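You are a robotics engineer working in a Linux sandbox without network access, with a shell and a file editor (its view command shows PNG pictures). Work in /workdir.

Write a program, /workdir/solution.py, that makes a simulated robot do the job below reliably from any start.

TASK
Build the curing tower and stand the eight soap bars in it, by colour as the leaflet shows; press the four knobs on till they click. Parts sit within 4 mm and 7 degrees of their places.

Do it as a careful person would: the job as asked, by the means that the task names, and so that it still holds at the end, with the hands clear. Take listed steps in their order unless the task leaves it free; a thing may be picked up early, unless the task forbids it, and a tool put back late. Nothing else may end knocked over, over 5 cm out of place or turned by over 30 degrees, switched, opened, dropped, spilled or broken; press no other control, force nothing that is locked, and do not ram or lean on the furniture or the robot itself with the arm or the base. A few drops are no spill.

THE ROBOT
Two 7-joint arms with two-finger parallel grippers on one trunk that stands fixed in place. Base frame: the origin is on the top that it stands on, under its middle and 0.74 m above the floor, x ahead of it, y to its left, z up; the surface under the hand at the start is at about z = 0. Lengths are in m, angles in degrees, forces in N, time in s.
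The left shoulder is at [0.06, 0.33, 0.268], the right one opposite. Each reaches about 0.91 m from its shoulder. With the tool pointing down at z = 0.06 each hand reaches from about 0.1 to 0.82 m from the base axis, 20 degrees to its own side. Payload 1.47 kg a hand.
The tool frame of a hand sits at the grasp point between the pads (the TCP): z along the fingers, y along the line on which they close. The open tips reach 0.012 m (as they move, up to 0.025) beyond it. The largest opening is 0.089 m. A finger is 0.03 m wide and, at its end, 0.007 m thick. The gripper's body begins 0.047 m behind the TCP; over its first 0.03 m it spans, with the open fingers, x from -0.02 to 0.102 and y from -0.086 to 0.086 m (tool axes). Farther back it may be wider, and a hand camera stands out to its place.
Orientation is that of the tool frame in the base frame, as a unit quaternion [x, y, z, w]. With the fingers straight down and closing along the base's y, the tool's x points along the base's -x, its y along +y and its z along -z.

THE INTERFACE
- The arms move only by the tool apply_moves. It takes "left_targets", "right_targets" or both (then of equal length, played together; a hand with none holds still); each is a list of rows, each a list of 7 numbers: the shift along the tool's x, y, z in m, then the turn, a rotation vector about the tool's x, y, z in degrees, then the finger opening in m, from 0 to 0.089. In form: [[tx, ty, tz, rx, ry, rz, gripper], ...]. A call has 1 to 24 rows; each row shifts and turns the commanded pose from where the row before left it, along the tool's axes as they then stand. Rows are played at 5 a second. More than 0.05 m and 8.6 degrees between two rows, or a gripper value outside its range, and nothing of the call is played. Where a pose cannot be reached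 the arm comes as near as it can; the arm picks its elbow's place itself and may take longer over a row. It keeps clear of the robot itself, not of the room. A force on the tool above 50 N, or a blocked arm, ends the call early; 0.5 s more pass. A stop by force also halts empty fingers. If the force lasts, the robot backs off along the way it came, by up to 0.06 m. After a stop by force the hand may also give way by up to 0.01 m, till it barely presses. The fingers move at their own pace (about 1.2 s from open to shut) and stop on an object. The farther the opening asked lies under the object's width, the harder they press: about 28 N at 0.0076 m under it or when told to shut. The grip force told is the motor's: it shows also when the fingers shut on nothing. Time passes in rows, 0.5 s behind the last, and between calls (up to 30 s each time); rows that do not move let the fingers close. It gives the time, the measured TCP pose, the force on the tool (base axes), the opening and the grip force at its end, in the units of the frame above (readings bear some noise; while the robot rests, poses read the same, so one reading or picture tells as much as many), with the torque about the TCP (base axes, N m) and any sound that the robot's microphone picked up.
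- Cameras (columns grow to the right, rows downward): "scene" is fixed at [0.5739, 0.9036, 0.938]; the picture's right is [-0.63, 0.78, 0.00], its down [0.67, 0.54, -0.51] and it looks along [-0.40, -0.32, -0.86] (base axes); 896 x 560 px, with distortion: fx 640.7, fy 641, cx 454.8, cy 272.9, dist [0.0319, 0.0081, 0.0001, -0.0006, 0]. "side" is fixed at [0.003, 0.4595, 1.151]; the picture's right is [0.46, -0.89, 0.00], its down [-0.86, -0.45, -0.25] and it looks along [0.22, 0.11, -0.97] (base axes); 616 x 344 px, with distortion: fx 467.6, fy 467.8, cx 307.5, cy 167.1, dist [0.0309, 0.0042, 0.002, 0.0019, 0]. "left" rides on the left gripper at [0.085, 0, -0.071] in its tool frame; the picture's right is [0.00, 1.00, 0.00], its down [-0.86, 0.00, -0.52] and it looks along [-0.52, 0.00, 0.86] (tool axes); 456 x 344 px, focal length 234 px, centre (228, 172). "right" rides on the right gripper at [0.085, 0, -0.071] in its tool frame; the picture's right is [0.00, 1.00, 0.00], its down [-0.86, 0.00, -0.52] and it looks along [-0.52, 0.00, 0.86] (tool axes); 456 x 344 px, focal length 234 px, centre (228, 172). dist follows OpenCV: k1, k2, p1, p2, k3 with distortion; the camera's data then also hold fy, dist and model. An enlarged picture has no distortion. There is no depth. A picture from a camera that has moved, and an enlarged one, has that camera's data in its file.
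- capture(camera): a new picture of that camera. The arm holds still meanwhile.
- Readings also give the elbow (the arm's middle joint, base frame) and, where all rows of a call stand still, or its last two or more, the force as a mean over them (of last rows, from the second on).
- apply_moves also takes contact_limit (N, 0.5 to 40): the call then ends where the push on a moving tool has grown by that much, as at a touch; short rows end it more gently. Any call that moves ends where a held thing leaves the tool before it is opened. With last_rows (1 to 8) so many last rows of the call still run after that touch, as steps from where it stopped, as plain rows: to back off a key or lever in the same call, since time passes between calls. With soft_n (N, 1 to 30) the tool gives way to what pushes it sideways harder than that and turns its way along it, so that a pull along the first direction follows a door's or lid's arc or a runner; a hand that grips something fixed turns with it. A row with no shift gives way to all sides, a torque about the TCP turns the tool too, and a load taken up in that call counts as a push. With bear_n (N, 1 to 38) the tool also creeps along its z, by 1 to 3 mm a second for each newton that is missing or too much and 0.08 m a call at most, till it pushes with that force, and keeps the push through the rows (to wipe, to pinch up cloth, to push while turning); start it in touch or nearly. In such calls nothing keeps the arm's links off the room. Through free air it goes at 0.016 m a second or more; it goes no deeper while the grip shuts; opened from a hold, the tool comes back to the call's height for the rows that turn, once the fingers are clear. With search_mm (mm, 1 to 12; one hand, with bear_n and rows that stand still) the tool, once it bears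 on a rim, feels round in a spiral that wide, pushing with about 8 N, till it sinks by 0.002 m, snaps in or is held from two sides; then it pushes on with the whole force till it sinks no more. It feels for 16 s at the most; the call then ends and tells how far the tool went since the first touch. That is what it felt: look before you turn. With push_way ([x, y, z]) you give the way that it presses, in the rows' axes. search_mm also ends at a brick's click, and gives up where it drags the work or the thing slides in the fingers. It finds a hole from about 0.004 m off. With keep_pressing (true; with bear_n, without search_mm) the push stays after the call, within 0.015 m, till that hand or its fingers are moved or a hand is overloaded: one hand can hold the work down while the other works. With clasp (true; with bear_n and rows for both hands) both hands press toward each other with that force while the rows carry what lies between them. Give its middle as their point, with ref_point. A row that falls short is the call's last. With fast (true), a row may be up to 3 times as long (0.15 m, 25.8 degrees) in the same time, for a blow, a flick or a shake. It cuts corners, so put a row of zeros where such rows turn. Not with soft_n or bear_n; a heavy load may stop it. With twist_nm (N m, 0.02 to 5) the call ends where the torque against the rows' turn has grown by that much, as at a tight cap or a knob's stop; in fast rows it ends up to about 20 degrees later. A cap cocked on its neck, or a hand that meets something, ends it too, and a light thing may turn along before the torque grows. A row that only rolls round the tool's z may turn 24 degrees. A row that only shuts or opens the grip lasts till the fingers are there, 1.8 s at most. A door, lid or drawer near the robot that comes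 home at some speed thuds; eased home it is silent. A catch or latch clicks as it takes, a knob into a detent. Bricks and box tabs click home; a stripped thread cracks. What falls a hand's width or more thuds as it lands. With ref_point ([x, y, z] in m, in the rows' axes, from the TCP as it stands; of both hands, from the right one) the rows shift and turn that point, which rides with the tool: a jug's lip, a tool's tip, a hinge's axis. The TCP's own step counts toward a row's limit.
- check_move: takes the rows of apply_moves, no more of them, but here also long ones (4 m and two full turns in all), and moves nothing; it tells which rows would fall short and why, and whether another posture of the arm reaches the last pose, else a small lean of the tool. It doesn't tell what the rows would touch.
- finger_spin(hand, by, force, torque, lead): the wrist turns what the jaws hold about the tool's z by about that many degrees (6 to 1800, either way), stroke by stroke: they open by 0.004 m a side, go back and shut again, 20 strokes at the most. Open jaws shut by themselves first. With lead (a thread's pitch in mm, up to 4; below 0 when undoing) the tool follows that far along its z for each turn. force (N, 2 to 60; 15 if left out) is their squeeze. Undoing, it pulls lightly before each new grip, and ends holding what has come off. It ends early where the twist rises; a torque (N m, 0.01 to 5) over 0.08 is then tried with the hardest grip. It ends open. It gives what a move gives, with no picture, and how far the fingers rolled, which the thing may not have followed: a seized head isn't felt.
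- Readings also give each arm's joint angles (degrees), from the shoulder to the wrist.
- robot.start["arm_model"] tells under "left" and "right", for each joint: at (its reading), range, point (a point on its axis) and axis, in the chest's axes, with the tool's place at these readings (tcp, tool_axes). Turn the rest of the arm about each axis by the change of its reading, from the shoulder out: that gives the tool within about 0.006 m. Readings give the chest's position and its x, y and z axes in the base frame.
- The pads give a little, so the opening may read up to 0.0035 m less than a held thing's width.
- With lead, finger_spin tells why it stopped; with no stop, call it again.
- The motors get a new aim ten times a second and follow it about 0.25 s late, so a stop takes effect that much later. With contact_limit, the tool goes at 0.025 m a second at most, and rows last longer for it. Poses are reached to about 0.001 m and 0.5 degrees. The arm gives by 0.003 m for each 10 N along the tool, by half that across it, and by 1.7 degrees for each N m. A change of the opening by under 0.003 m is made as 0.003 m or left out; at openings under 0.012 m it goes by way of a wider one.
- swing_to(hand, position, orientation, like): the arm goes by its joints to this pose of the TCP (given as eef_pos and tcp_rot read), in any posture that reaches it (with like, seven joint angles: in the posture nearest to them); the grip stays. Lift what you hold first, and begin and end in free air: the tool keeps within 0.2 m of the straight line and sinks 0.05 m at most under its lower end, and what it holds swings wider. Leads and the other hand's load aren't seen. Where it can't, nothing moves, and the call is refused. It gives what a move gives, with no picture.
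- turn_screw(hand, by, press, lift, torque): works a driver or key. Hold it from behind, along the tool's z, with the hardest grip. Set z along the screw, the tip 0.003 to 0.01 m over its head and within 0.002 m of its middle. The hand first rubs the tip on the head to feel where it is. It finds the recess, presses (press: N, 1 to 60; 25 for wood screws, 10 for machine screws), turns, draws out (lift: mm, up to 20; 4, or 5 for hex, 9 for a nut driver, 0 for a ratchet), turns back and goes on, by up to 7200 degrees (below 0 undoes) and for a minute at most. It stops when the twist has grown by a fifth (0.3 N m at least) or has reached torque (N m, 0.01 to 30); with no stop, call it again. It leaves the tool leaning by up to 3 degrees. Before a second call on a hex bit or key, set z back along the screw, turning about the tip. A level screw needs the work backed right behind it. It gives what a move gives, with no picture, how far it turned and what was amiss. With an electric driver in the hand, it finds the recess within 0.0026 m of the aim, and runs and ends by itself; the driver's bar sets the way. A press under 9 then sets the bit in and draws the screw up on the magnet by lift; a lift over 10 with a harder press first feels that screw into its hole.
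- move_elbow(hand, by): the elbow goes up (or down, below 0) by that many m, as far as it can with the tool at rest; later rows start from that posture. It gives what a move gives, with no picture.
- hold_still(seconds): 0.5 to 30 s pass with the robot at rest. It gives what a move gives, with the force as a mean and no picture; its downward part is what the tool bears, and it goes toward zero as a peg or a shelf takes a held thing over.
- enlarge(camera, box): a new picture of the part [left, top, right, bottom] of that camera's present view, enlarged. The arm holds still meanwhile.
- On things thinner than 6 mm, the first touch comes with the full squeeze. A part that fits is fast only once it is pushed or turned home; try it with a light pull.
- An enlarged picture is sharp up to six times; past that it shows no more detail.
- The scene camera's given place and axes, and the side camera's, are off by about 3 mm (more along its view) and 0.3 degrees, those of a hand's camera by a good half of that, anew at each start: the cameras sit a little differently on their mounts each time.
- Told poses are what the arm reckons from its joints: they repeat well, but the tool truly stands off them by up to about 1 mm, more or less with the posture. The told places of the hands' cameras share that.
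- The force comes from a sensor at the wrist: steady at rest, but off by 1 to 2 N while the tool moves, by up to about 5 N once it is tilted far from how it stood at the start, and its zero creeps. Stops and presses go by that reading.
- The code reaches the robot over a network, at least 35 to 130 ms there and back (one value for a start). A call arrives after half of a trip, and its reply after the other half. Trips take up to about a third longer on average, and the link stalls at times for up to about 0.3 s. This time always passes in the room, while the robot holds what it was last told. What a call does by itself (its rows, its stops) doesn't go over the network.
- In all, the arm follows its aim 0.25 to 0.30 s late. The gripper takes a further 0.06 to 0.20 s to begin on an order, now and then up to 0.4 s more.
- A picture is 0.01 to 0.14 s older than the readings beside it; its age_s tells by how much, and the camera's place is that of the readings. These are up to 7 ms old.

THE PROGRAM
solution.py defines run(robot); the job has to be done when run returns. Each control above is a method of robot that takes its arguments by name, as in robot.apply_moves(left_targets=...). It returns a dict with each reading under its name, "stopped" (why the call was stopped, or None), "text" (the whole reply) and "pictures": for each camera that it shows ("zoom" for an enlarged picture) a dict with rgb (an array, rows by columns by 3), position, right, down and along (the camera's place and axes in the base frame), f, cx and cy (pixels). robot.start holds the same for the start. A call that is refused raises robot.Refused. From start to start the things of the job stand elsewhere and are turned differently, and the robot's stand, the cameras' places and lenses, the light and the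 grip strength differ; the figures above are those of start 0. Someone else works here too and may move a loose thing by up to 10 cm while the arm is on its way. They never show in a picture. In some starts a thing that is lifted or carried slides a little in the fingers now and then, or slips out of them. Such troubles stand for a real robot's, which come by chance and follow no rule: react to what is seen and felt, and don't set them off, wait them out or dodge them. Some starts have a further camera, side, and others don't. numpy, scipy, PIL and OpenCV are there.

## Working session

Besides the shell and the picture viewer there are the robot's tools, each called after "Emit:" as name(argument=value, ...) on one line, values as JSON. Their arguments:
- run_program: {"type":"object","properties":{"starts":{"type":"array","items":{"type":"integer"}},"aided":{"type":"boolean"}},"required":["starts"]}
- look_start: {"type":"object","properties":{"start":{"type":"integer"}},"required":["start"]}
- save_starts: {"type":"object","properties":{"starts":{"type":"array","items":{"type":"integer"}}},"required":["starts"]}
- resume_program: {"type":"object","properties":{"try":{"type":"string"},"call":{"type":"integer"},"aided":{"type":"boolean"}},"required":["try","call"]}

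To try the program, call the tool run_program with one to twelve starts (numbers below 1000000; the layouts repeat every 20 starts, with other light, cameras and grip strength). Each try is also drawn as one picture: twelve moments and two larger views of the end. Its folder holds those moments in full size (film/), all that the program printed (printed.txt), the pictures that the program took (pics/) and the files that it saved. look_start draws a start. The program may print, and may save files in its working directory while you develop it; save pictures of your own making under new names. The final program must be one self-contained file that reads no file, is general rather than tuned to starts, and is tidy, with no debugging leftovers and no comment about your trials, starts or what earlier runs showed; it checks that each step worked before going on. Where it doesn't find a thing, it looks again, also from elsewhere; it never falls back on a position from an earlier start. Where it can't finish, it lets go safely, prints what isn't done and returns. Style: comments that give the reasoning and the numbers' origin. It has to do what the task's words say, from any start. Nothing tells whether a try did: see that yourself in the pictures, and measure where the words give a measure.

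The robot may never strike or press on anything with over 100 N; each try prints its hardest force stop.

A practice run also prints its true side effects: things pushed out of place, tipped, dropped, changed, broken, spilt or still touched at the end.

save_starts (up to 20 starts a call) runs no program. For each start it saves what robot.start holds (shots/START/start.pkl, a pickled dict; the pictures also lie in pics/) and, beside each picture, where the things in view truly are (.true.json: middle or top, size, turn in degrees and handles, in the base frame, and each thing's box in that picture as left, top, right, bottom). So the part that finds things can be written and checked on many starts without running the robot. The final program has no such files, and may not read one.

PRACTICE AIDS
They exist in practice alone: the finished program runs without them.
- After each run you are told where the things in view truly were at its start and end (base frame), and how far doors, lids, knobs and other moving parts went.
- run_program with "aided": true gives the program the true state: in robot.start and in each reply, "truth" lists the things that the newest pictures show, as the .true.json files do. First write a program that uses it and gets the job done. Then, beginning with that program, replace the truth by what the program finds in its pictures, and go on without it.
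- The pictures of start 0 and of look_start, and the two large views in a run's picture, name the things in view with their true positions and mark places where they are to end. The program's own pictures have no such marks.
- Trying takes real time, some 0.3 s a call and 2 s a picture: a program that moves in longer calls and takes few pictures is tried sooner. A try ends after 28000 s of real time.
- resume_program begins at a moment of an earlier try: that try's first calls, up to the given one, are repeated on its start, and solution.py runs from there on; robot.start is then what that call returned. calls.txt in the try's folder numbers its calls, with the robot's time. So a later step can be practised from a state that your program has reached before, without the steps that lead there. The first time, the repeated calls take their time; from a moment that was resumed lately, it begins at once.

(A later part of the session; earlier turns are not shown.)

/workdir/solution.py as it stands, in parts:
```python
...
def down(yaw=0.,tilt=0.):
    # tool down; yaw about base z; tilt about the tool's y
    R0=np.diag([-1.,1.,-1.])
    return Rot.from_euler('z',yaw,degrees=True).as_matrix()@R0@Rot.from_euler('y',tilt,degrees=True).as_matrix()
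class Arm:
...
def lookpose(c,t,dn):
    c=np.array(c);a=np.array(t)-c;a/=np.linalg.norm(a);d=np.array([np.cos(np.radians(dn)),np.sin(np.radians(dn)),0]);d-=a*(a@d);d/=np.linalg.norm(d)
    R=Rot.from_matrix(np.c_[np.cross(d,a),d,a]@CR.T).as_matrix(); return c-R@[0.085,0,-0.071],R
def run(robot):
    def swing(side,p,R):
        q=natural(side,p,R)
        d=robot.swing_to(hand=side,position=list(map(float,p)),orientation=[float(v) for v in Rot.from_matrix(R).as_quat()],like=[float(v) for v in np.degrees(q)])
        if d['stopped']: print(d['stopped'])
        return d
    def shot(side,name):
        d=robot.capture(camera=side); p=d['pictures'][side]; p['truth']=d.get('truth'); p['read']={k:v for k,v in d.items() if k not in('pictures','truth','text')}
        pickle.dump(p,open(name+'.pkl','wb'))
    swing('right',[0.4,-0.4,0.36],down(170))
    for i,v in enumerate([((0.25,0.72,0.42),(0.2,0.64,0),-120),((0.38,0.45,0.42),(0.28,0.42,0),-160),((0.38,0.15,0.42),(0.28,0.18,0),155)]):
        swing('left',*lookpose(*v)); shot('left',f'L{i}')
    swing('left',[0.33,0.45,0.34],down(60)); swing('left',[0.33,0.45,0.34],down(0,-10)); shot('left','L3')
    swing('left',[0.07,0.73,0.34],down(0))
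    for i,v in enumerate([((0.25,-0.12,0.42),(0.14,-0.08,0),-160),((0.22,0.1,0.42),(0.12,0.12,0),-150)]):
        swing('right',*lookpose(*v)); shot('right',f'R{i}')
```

View /workdir/dev/v.png

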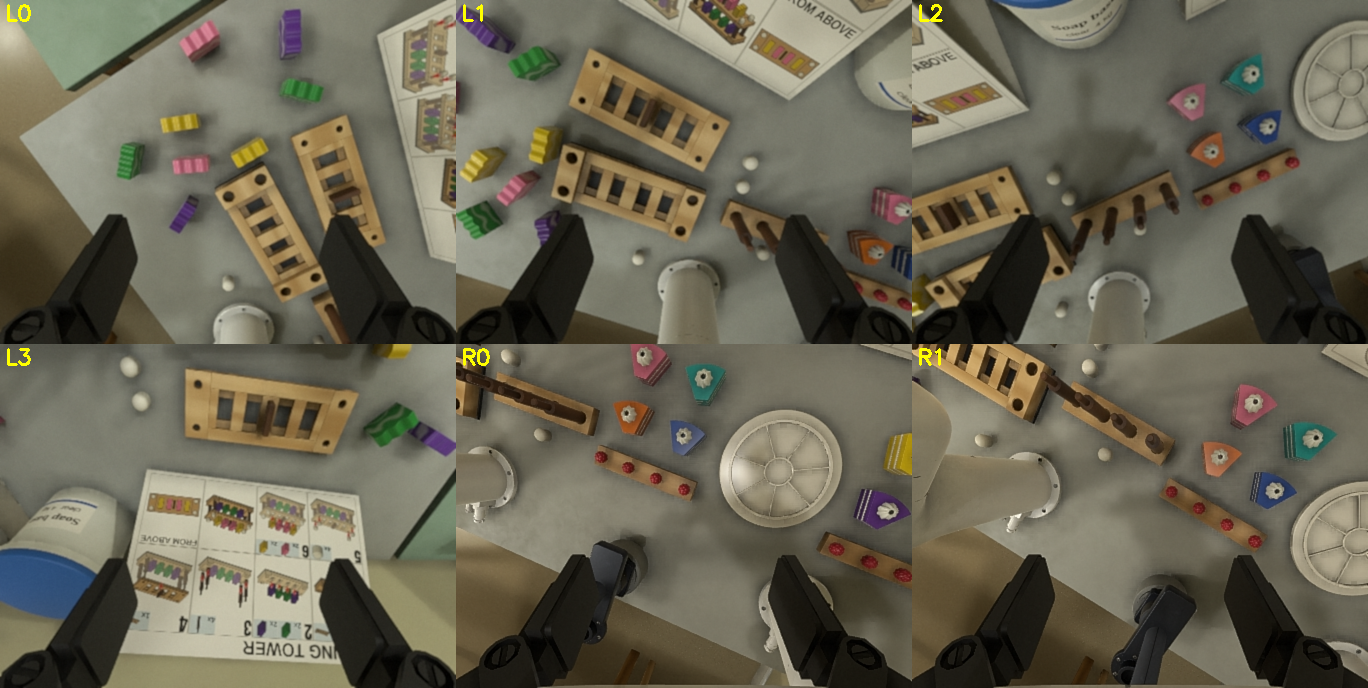

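```bash
cd /workdir; python3 - <<'E'
s=open('solution.py').read()
s=s.replace("""    swing('right',[0.4,-0.4,0.36],down(170))
""","""    def tips(side,name):
        for k,b in enumerate(([80,190,171,259],[285,190,376,259])):
            d=robot.enlarge(camera=side,box=b); p=d['pictures']['zoom']; p['keys']=list(d); p['read']=last[side]
            pickle.dump(p,open(f'{name}{k}.pkl','wb'))
    last={}
    pickle.dump(robot.start,open('start.pkl','wb'))
    swing('right',[0.4,-0.4,0.36],down(170))
""").replace("        if d['stopped']: print(d['stopped'])\n","        if d['stopped']: print(d['stopped'])\n        last[side]={k:v for k,v in d.items() if k not in('pictures','truth','text')}\n")
s=s.replace("shot('left',f'L{i}')","shot('left',f'L{i}')\n        if i==0: tips('left','tipL')").replace("shot('right',f'R{i}')","shot('right',f'R{i}')\n        if i==1: tips('right','tipR')")
open('solution.py','w').write(s)
E
```

```text
(no output)
```

Emit:
run_program(starts=[20,21,22,23,24,25,26,27,28,29], aided=true)

```text
start 20: the program ran to its end; ended at 28 s after 19 calls; force stops 0; side effects: none; picture: runs/007_start20/film.png
truly, at the start (base frame, m): tower base middle [0.215, 0.5, 0.017], turned -90.0 degrees; slatted shelf middle [0.359, 0.511, 0.019], turned -97.0 degrees; tower post middle [0.24, 0.306, 0.066], turned -90.0 degrees; tower post middle [0.24, 0.254, 0.066], turned -90.0 degrees; tower post middle [0.24, 0.202, 0.066], turned -90.0 degrees; tower post middle [0.24, 0.15, 0.066], turned -90.0 degrees; purple soap bar middle [0.098, 0.617, 0.024], turned -63.0 degrees; green soap bar middle [0.368, 0.701, 0.024], turned -133.0 degrees; green soap bar middle [0.071, 0.744, 0.024], turned 135.0 degrees; purple soap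 bar middle [0.39, 0.781, 0.024], turned 155.0 degrees; yellow soap bar middle [0.179, 0.754, 0.024], turned -112.0 degrees; pink soap bar middle [0.268, 0.84, 0.024], turned -87.0 degrees; pink soap bar middle [0.159, 0.687, 0.024], turned -115.0 degrees; yellow soap bar middle [0.251, 0.658, 0.024], turned -89.0 degrees; post knob middle [0.09, 0.446, 0.012], turned 23.0 degrees; post knob middle [0.34, 0.319, 0.012], turned -11.0 degrees
truly, at the end (base frame, m): tower base middle [0.215, 0.5, 0.017], turned -90.0 degrees; slatted shelf middle [0.359, 0.511, 0.019], turned -97.0 degrees; tower post middle [0.24, 0.306, 0.066], turned -90.0 degrees; tower post middle [0.24, 0.254, 0.066], turned -90.0 degrees; tower post middle [0.24, 0.202, 0.066], turned -90.0 degrees; tower post middle [0.24, 0.15, 0.066], turned -90.0 degrees; purple soap bar middle [0.098, 0.617, 0.024], turned -63.0 degrees; green soap bar middle [0.368, 0.701, 0.024], turned -133.0 degrees; green soap bar middle [0.071, 0.744, 0.024], turned 135.0 degrees; purple soap bar middle [0.39, 0.781, 0.024], turned 155.0 degrees; yellow soap bar middle [0.179, 0.754, 0.024], turned -112.0 degrees; pink soap bar middle [0.268, 0.84, 0.024], turned -87.0 degrees; pink soap bar middle [0.159, 0.687, 0.024], turned -115.0 degrees; yellow soap bar middle [0.251, 0.658, 0.024], turned -89.0 degrees; post knob middle [0.09, 0.446, 0.012], turned 23.0 degrees; post knob middle [0.34, 0.319, 0.012], turned -11.0 degrees

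start 21: the program ran to its end; ended at 27 s after 19 calls; force stops 0; side effects: none; picture: runs/007_start21/film.png
truly, at the start (base frame, m): tower base middle [0.213, 0.293, 0.017], turned -92.0 degrees; slatted shelf middle [0.375, 0.29, 0.019], turned 106.0 degrees; tower post middle [0.21, 0.114, 0.066], turned -82.0 degrees; tower post middle [0.217, 0.062, 0.066], turned -82.0 degrees; tower post middle [0.224, 0.011, 0.066], turned -82.0 degrees; tower post middle [0.231, -0.041, 0.066], turned -82.0 degrees; purple soap bar middle [0.003, 0.429, 0.024], turned 44.0 degrees; green soap bar middle [0.364, 0.49, 0.024], turned -72.0 degrees; green soap bar middle [0.061, 0.516, 0.024], turned 137.0 degrees; purple soap bar middle [0.321, 0.558, 0.024], turned -56.0 degrees; yellow soap bar middle [0.198, 0.49, 0.024], turned -83.0 degrees; pink soap bar middle [0.372, 0.638, 0.024], turned 66.0 degrees; pink soap bar middle [0.17, 0.549, 0.024], turned -73.0 degrees; yellow soap bar middle [0.279, 0.461, 0.024], turned -94.0 degrees; post knob middle [0.417, 0.117, 0.012], turned 23.0 degrees; post knob middle [0.295, -0.048, 0.012], turned 150.0 degrees
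truly, at the end (base frame, m): tower base middle [0.213, 0.293, 0.017], turned -92.0 degrees; slatted shelf middle [0.375, 0.29, 0.019], turned 106.0 degrees; tower post middle [0.21, 0.114, 0.066], turned -82.0 degrees; tower post middle [0.217, 0.062, 0.066], turned -82.0 degrees; tower post middle [0.224, 0.011, 0.066], turned -82.0 degrees; tower post middle [0.231, -0.041, 0.066], turned -82.0 degrees; purple soap bar middle [0.003, 0.429, 0.024], turned 44.0 degrees; green soap bar middle [0.364, 0.49, 0.024], turned -72.0 degrees; green soap bar middle [0.061, 0.516, 0.024], turned 137.0 degrees; purple soap bar middle [0.321, 0.558, 0.024], turned -56.0 degrees; yellow soap bar middle [0.198, 0.49, 0.024], turned -83.0 degrees; pink soap bar middle [0.372, 0.638, 0.024], turned 66.0 degrees; pink soap bar middle [0.17, 0.549, 0.024], turned -73.0 degrees; yellow soap bar middle [0.279, 0.461, 0.024], turned -94.0 degrees; post knob middle [0.417, 0.117, 0.012], turned 23.0 degrees; post knob middle [0.295, -0.048, 0.012], turned 150.0 degrees

start 22: the program ran to its end; ended at 26 s after 19 calls; force stops 0; side effects: none; picture: runs/007_start22/film.png
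truly, at the start (base frame, m): tower base middle [0.203, 0.412, 0.017], turned -93.0 degrees; slatted shelf middle [0.369, 0.382, 0.019], turned -98.0 degrees; tower post middle [0.25, 0.213, 0.066], turned -83.0 degrees; tower post middle [0.257, 0.162, 0.066], turned -83.0 degrees; tower post middle [0.263, 0.11, 0.066], turned -83.0 degrees; tower post middle [0.269, 0.058, 0.066], turned -83.0 degrees; purple soap bar middle [0.081, 0.511, 0.024], turned 31.0 degrees; green soap bar middle [0.377, 0.618, 0.024], turned -109.0 degrees; green soap bar middle [0.213, 0.693, 0.024], turned -173.0 degrees; purple soap bar middle [0.298, 0.623, 0.024], turned -95.0 degrees; yellow soap bar middle [0.085, 0.612, 0.024], turned -79.0 degrees; pink soap bar middle [0.371, 0.712, 0.024], turned -65.0 degrees; pink soap bar middle [0.14, 0.692, 0.024], turned 98.0 degrees; yellow soap bar middle [0.201, 0.601, 0.024], turned 55.0 degrees; post knob middle [0.159, 0.114, 0.012], turned 142.0 degrees; post knob middle [0.075, 0.185, 0.012], turned -177.0 degrees
truly, at the end (base frame, m): tower base middle [0.203, 0.412, 0.017], turned -93.0 degrees; slatted shelf middle [0.369, 0.382, 0.019], turned -98.0 degrees; tower post middle [0.25, 0.213, 0.066], turned -83.0 degrees; tower post middle [0.257, 0.162, 0.066], turned -83.0 degrees; tower post middle [0.263, 0.11, 0.066], turned -83.0 degrees; tower post middle [0.269, 0.058, 0.066], turned -83.0 degrees; purple soap bar middle [0.081, 0.511, 0.024], turned 31.0 degrees; green soap bar middle [0.377, 0.618, 0.024], turned -109.0 degrees; green soap bar middle [0.213, 0.693, 0.024], turned -173.0 degrees; purple soap bar middle [0.298, 0.623, 0.024], turned -95.0 degrees; yellow soap bar middle [0.085, 0.612, 0.024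], turned -79.0 degrees; pink soap bar middle [0.371, 0.712, 0.024], turned -65.0 degrees; pink soap bar middle [0.14, 0.692, 0.024], turned 98.0 degrees; yellow soap bar middle [0.201, 0.601, 0.024], turned 55.0 degrees; post knob middle [0.159, 0.114, 0.012], turned 142.0 degrees; post knob middle [0.075, 0.185, 0.012], turned -177.0 degrees

start 23: the program ran to its end; ended at 28 s after 19 calls; force stops 0; side effects: none; picture: runs/007_start23/film.png
truly, at the start (base frame, m): tower base middle [0.224, 0.396, 0.017], turned 84.0 degrees; slatted shelf middle [0.385, 0.509, 0.019], turned 89.0 degrees; tower post middle [0.201, 0.209, 0.066], turned -96.0 degrees; tower post middle [0.195, 0.157, 0.066], turned -96.0 degrees; tower post middle [0.19, 0.105, 0.066], turned -96.0 degrees; tower post middle [0.184, 0.054, 0.066], turned -96.0 degrees; purple soap bar middle [0.02, 0.497, 0.024], turned -121.0 degrees; green soap bar middle [0.2, 0.681, 0.024], turned -101.0 degrees; green soap bar middle [0.179, 0.748, 0.024], turned 3.0 degrees; purple soap bar middle [0.319, 0.668, 0.024], turned -88.0 degrees; yellow soap bar middle [0.102, 0.565, 0.024], turned -99.0 degrees; pink soap bar middle [0.29, 0.73, 0.024], turned -55.0 degrees; pink soap bar middle [0.131, 0.667, 0.024], turned -1.0 degrees; yellow soap bar middle [0.258, 0.58, 0.024], turned -121.0 degrees; post knob middle [0.259, 0.223, 0.012], turned 54.0 degrees; post knob middle [0.321, 0.297, 0.012], turned 2.0 degrees
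truly, at the end (base frame, m): tower base middle [0.224, 0.396, 0.017], turned 84.0 degrees; slatted shelf middle [0.385, 0.509, 0.019], turned 89.0 degrees; tower post middle [0.201, 0.209, 0.066], turned -96.0 degrees; tower post middle [0.195, 0.157, 0.066], turned -96.0 degrees; tower post middle [0.19, 0.105, 0.066], turned -96.0 degrees; tower post middle [0.184, 0.054, 0.066], turned -96.0 degrees; purple soap bar middle [0.02, 0.497, 0.024], turned -121.0 degrees; green soap bar middle [0.2, 0.681, 0.024], turned -101.0 degrees; green soap bar middle [0.179, 0.748, 0.024], turned 3.0 degrees; purple soap bar middle [0.319, 0.668, 0.024], turned -88.0 degrees; yellow soap bar middle [0.102, 0.565, 0.024], turned -99.0 degrees; pink soap bar middle [0.29, 0.73, 0.024], turned -55.0 degrees; pink soap bar middle [0.131, 0.667, 0.024], turned -1.0 degrees; yellow soap bar middle [0.258, 0.58, 0.024], turned -121.0 degrees; post knob middle [0.259, 0.223, 0.012], turned 54.0 degrees; post knob middle [0.321, 0.297, 0.012], turned 2.0 degrees

start 24: the program ran to its end; ended at 27 s after 19 calls; force stops 0; side effects: none; picture: runs/007_start24/film.png
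truly, at the start (base frame, m): tower base middle [0.243, 0.391, 0.017], turned -93.0 degrees; slatted shelf middle [0.403, 0.537, 0.019], turned 94.0 degrees; tower post middle [0.288, 0.189, 0.066], turned -118.0 degrees; tower post middle [0.264, 0.144, 0.066], turned -118.0 degrees; tower post middle [0.239, 0.098, 0.066], turned -118.0 degrees; tower post middle [0.215, 0.052, 0.066], turned -118.0 degrees; purple soap bar middle [0.13, 0.526, 0.024], turned -150.0 degrees; green soap bar middle [0.208, 0.577, 0.024], turned -94.0 degrees; green soap bar middle [0.047, 0.724, 0.024], turned -112.0 degrees; purple soap bar middle [0.297, 0.638, 0.024], turned -79.0 degrees; yellow soap bar middle [0.087, 0.612, 0.024], turned -109.0 degrees; pink soap bar middle [0.258, 0.704, 0.024], turned -78.0 degrees; pink soap bar middle [0.178, 0.652, 0.024], turned 67.0 degrees; yellow soap bar middle [0.302, 0.555, 0.024], turned -89.0 degrees; post knob middle [0.106, 0.421, 0.012], turned -73.0 degrees; post knob middle [0.102, 0.207, 0.012], turned 177.0 degrees
truly, at the end (base frame, m): tower base middle [0.243, 0.391, 0.017], turned -93.0 degrees; slatted shelf middle [0.403, 0.537, 0.019], turned 94.0 degrees; tower post middle [0.288, 0.189, 0.066], turned -118.0 degrees; tower post middle [0.264, 0.144, 0.066], turned -118.0 degrees; tower post middle [0.239, 0.098, 0.066], turned -118.0 degrees; tower post middle [0.215, 0.052, 0.066], turned -118.0 degrees; purple soap bar middle [0.13, 0.526, 0.024], turned -150.0 degrees; green soap bar middle [0.208, 0.577, 0.024], turned -94.0 degrees; green soap bar middle [0.047, 0.724, 0.024], turned -112.0 degrees; purple soap bar middle [0.297, 0.638, 0.024], turned -79.0 degrees; yellow soap bar middle [0.087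, 0.612, 0.024], turned -109.0 degrees; pink soap bar middle [0.258, 0.704, 0.024], turned -78.0 degrees; pink soap bar middle [0.178, 0.652, 0.024], turned 67.0 degrees; yellow soap bar middle [0.302, 0.555, 0.024], turned -89.0 degrees; post knob middle [0.106, 0.421, 0.012], turned -73.0 degrees; post knob middle [0.102, 0.207, 0.012], turned 177.0 degrees

start 25: the program ran to its end; ended at 27 s after 19 calls; force stops 0; side effects: none; picture: runs/007_start25/film.png
truly, at the start (base frame, m): tower base middle [0.215, 0.2, 0.017], turned -90.0 degrees; slatted shelf middle [0.381, 0.207, 0.019], turned -96.0 degrees; tower post middle [0.26, 0.007, 0.066], turned -94.0 degrees; tower post middle [0.256, -0.044, 0.066], turned -94.0 degrees; tower post middle [0.252, -0.096, 0.066], turned -94.0 degrees; tower post middle [0.248, -0.148, 0.066], turned -94.0 degrees; purple soap bar middle [0.201, 0.375, 0.024], turned -94.0 degrees; green soap bar middle [0.413, 0.441, 0.024], turned -88.0 degrees; green soap bar middle [0.165, 0.547, 0.024], turned -98.0 degrees; purple soap bar middle [0.268, 0.447, 0.024], turned 111.0 degrees; yellow soap bar middle [0.155, 0.426, 0.024], turned -101.0 degrees; pink soap bar middle [0.357, 0.539, 0.024], turned -34.0 degrees; pink soap bar middle [0.188, 0.489, 0.024], turned -78.0 degrees; yellow soap bar middle [0.315, 0.383, 0.024], turned -95.0 degrees; post knob middle [0.05, -0.161, 0.012], turned 11.0 degrees; post knob middle [0.338, 0.031, 0.012], turned -24.0 degrees
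truly, at the end (base frame, m): tower base middle [0.215, 0.2, 0.017], turned -90.0 degrees; slatted shelf middle [0.381, 0.207, 0.019], turned -96.0 degrees; tower post middle [0.26, 0.007, 0.066], turned -94.0 degrees; tower post middle [0.256, -0.044, 0.066], turned -94.0 degrees; tower post middle [0.252, -0.096, 0.066], turned -94.0 degrees; tower post middle [0.248, -0.148, 0.066], turned -94.0 degrees; purple soap bar middle [0.201, 0.375, 0.024], turned -94.0 degrees; green soap bar middle [0.413, 0.441, 0.024], turned -88.0 degrees; green soap bar middle [0.165, 0.547, 0.024], turned -98.0 degrees; purple soap bar middle [0.268, 0.447, 0.024], turned 111.0 degrees; yellow soap bar middle [0.155, 0.426, 0.024], turned -101.0 degrees; pink soap bar middle [0.357, 0.539, 0.024], turned -34.0 degrees; pink soap bar middle [0.188, 0.489, 0.024], turned -78.0 degrees; yellow soap bar middle [0.315, 0.383, 0.024], turned -95.0 degrees; post knob middle [0.05, -0.161, 0.012], turned 11.0 degrees; post knob middle [0.338, 0.031, 0.012], turned -24.0 degrees

start 26: the program ran to its end; ended at 26 s after 19 calls; force stops 0; side effects: none; picture: runs/007_start26/film.png
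truly, at the start (base frame, m): tower base middle [0.207, 0.298, 0.017], turned -91.0 degrees; slatted shelf middle [0.343, 0.3, 0.019], turned -90.0 degrees; tower post middle [0.21, 0.103, 0.066], turned -72.0 degrees; tower post middle [0.226, 0.054, 0.066], turned -72.0 degrees; tower post middle [0.242, 0.004, 0.066], turned -72.0 degrees; tower post middle [0.258, -0.045, 0.066], turned -72.0 degrees; purple soap bar middle [0.076, 0.425, 0.024], turned -84.0 degrees; green soap bar middle [0.378, 0.458, 0.024], turned 90.0 degrees; green soap bar middle [0.062, 0.609, 0.024], turned -124.0 degrees; purple soap bar middle [0.366, 0.551, 0.024], turned -64.0 degrees; yellow soap bar middle [0.212, 0.525, 0.024], turned -110.0 degrees; pink soap bar middle [0.274, 0.582, 0.024], turned -78.0 degrees; pink soap bar middle [0.157, 0.59, 0.024], turned -92.0 degrees; yellow soap bar middle [0.301, 0.5, 0.024], turned -87.0 degrees; post knob middle [0.408, 0.119, 0.012], turned -46.0 degrees; post knob middle [0.043, 0.121, 0.012], turned -9.0 degrees
truly, at the end (base frame, m): tower base middle [0.207, 0.298, 0.017], turned -91.0 degrees; slatted shelf middle [0.343, 0.3, 0.019], turned -90.0 degrees; tower post middle [0.21, 0.103, 0.066], turned -72.0 degrees; tower post middle [0.226, 0.054, 0.066], turned -72.0 degrees; tower post middle [0.242, 0.004, 0.066], turned -72.0 degrees; tower post middle [0.258, -0.045, 0.066], turned -72.0 degrees; purple soap bar middle [0.076, 0.425, 0.024], turned -84.0 degrees; green soap bar middle [0.378, 0.458, 0.024], turned 90.0 degrees; green soap bar middle [0.062, 0.609, 0.024], turned -124.0 degrees; purple soap bar middle [0.366, 0.551, 0.024], turned -64.0 degrees; yellow soap bar middle [0.212, 0.525, 0.024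], turned -110.0 degrees; pink soap bar middle [0.274, 0.582, 0.024], turned -78.0 degrees; pink soap bar middle [0.157, 0.59, 0.024], turned -92.0 degrees; yellow soap bar middle [0.301, 0.5, 0.024], turned -87.0 degrees; post knob middle [0.408, 0.119, 0.012], turned -46.0 degrees; post knob middle [0.043, 0.121, 0.012], turned -9.0 degrees

start 27: the program ran to its end; ended at 27 s after 19 calls; force stops 0; side effects: none; picture: runs/007_start27/film.png
truly, at the start (base frame, m): tower base middle [0.196, 0.39, 0.017], turned -94.0 degrees; slatted shelf middle [0.385, 0.385, 0.019], turned -96.0 degrees; tower post middle [0.23, 0.199, 0.066], turned -91.0 degrees; tower post middle [0.229, 0.147, 0.066], turned -91.0 degrees; tower post middle [0.228, 0.095, 0.066], turned -91.0 degrees; tower post middle [0.228, 0.043, 0.066], turned -91.0 degrees; purple soap bar middle [0.115, 0.582, 0.024], turned -62.0 degrees; green soap bar middle [0.332, 0.626, 0.024], turned 101.0 degrees; green soap bar middle [0.15, 0.679, 0.024], turned -111.0 degrees; purple soap bar middle [0.306, 0.706, 0.024], turned -85.0 degrees; yellow soap bar middle [0.207, 0.608, 0.024], turned -58.0 degrees; pink soap bar middle [0.425, 0.722, 0.024], turned 157.0 degrees; pink soap bar middle [0.237, 0.702, 0.024], turned -30.0 degrees; yellow soap bar middle [0.33, 0.564, 0.024], turned -103.0 degrees; post knob middle [-0.026, 0.162, 0.012], turned -147.0 degrees; post knob middle [0.369, 0.169, 0.012], turned -169.0 degrees
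truly, at the end (base frame, m): tower base middle [0.196, 0.39, 0.017], turned -94.0 degrees; slatted shelf middle [0.385, 0.385, 0.019], turned -96.0 degrees; tower post middle [0.23, 0.199, 0.066], turned -91.0 degrees; tower post middle [0.229, 0.147, 0.066], turned -91.0 degrees; tower post middle [0.228, 0.095, 0.066], turned -91.0 degrees; tower post middle [0.228, 0.043, 0.066], turned -91.0 degrees; purple soap bar middle [0.115, 0.582, 0.024], turned -62.0 degrees; green soap bar middle [0.332, 0.626, 0.024], turned 101.0 degrees; green soap bar middle [0.15, 0.679, 0.024], turned -111.0 degrees; purple soap bar middle [0.306, 0.706, 0.024], turned -85.0 degrees; yellow soap bar middle [0.207, 0.608, 0.024], turned -58.0 degrees; pink soap bar middle [0.425, 0.722, 0.024], turned 157.0 degrees; pink soap bar middle [0.237, 0.702, 0.024], turned -30.0 degrees; yellow soap bar middle [0.33, 0.564, 0.024], turned -103.0 degrees; post knob middle [-0.026, 0.162, 0.012], turned -147.0 degrees; post knob middle [0.369, 0.169, 0.012], turned -169.0 degrees

start 28: the program ran to its end; ended at 27 s after 19 calls; force stops 0; side effects: none; picture: runs/007_start28/film.png
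truly, at the start (base frame, m): tower base middle [0.21, 0.392, 0.017], turned -81.0 degrees; slatted shelf middle [0.347, 0.4, 0.019], turned -89.0 degrees; tower post middle [0.246, 0.205, 0.066], turned -96.0 degrees; tower post middle [0.241, 0.154, 0.066], turned -96.0 degrees; tower post middle [0.236, 0.102, 0.066], turned -96.0 degrees; tower post middle [0.231, 0.05, 0.066], turned -96.0 degrees; purple soap bar middle [0.161, 0.57, 0.024], turned -102.0 degrees; green soap bar middle [0.315, 0.578, 0.024], turned -44.0 degrees; green soap bar middle [0.117, 0.655, 0.024], turned -22.0 degrees; purple soap bar middle [0.356, 0.669, 0.024], turned -51.0 degrees; yellow soap bar middle [0.073, 0.578, 0.024], turned -77.0 degrees; pink soap bar middle [0.355, 0.737, 0.024], turned 105.0 degrees; pink soap bar middle [0.238, 0.566, 0.024], turned 104.0 degrees; yellow soap bar middle [0.371, 0.59, 0.024], turned 5.0 degrees; post knob middle [0.064, 0.516, 0.012], turned 71.0 degrees; post knob middle [0.306, 0.157, 0.012], turned -100.0 degrees
truly, at the end (base frame, m): tower base middle [0.21, 0.392, 0.017], turned -81.0 degrees; slatted shelf middle [0.347, 0.4, 0.019], turned -89.0 degrees; tower post middle [0.246, 0.205, 0.066], turned -96.0 degrees; tower post middle [0.241, 0.154, 0.066], turned -96.0 degrees; tower post middle [0.236, 0.102, 0.066], turned -96.0 degrees; tower post middle [0.231, 0.05, 0.066], turned -96.0 degrees; purple soap bar middle [0.161, 0.57, 0.024], turned -102.0 degrees; green soap bar middle [0.315, 0.578, 0.024], turned -44.0 degrees; green soap bar middle [0.117, 0.655, 0.024], turned -22.0 degrees; purple soap bar middle [0.356, 0.669, 0.024], turned -51.0 degrees; yellow soap bar middle [0.073, 0.578, 0.024], turned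 -77.0 degrees; pink soap bar middle [0.355, 0.737, 0.024], turned 105.0 degrees; pink soap bar middle [0.238, 0.566, 0.024], turned 104.0 degrees; yellow soap bar middle [0.371, 0.59, 0.024], turned 5.0 degrees; post knob middle [0.064, 0.516, 0.012], turned 71.0 degrees; post knob middle [0.306, 0.157, 0.012], turned -100.0 degrees

start 29: the program ran to its end; ended at 27 s after 19 calls; force stops 0; side effects: none; picture: runs/007_start29/film.png
truly, at the start (base frame, m): tower base middle [0.232, 0.412, 0.017], turned -90.0 degrees; slatted shelf middle [0.397, 0.393, 0.019], turned 91.0 degrees; tower post middle [0.213, 0.215, 0.066], turned -89.0 degrees; tower post middle [0.214, 0.163, 0.066], turned -89.0 degrees; tower post middle [0.216, 0.111, 0.066], turned -89.0 degrees; tower post middle [0.217, 0.059, 0.066], turned -89.0 degrees; purple soap bar middle [0.092, 0.583, 0.024], turned -60.0 degrees; green soap bar middle [0.384, 0.598, 0.024], turned 94.0 degrees; green soap bar middle [0.101, 0.686, 0.024], turned 72.0 degrees; purple soap bar middle [0.33, 0.665, 0.024], turned 144.0 degrees; yellow soap bar middle [0.251, 0.601, 0.024], turned -97.0 degrees; pink soap bar middle [0.413, 0.654, 0.024], turned 61.0 degrees; pink soap bar middle [0.21, 0.665, 0.024], turned -79.0 degrees; yellow soap bar middle [0.32, 0.555, 0.024], turned 179.0 degrees; post knob middle [0.084, 0.165, 0.012], turned -70.0 degrees; post knob middle [0.136, 0.431, 0.012], turned 56.0 degrees
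truly, at the end (base frame, m): tower base middle [0.232, 0.412, 0.017], turned -90.0 degrees; slatted shelf middle [0.397, 0.393, 0.019], turned 91.0 degrees; tower post middle [0.213, 0.215, 0.066], turned -89.0 degrees; tower post middle [0.214, 0.163, 0.066], turned -89.0 degrees; tower post middle [0.216, 0.111, 0.066], turned -89.0 degrees; tower post middle [0.217, 0.059, 0.066], turned -89.0 degrees; purple soap bar middle [0.092, 0.583, 0.024], turned -60.0 degrees; green soap bar middle [0.384, 0.598, 0.024], turned 94.0 degrees; green soap bar middle [0.101, 0.686, 0.024], turned 72.0 degrees; purple soap bar middle [0.33, 0.665, 0.024], turned 144.0 degrees; yellow soap bar middle [0.251, 0.601, 0.024], turned -97.0 degrees; pink soap bar middle [0.413, 0.654, 0.024], turned 61.0 degrees; pink soap bar middle [0.21, 0.665, 0.024], turned -79.0 degrees; yellow soap bar middle [0.32, 0.555, 0.024], turned 179.0 degrees; post knob middle [0.084, 0.165, 0.012], turned -70.0 degrees; post knob middle [0.136, 0.431, 0.012], turned 56.0 degrees
```

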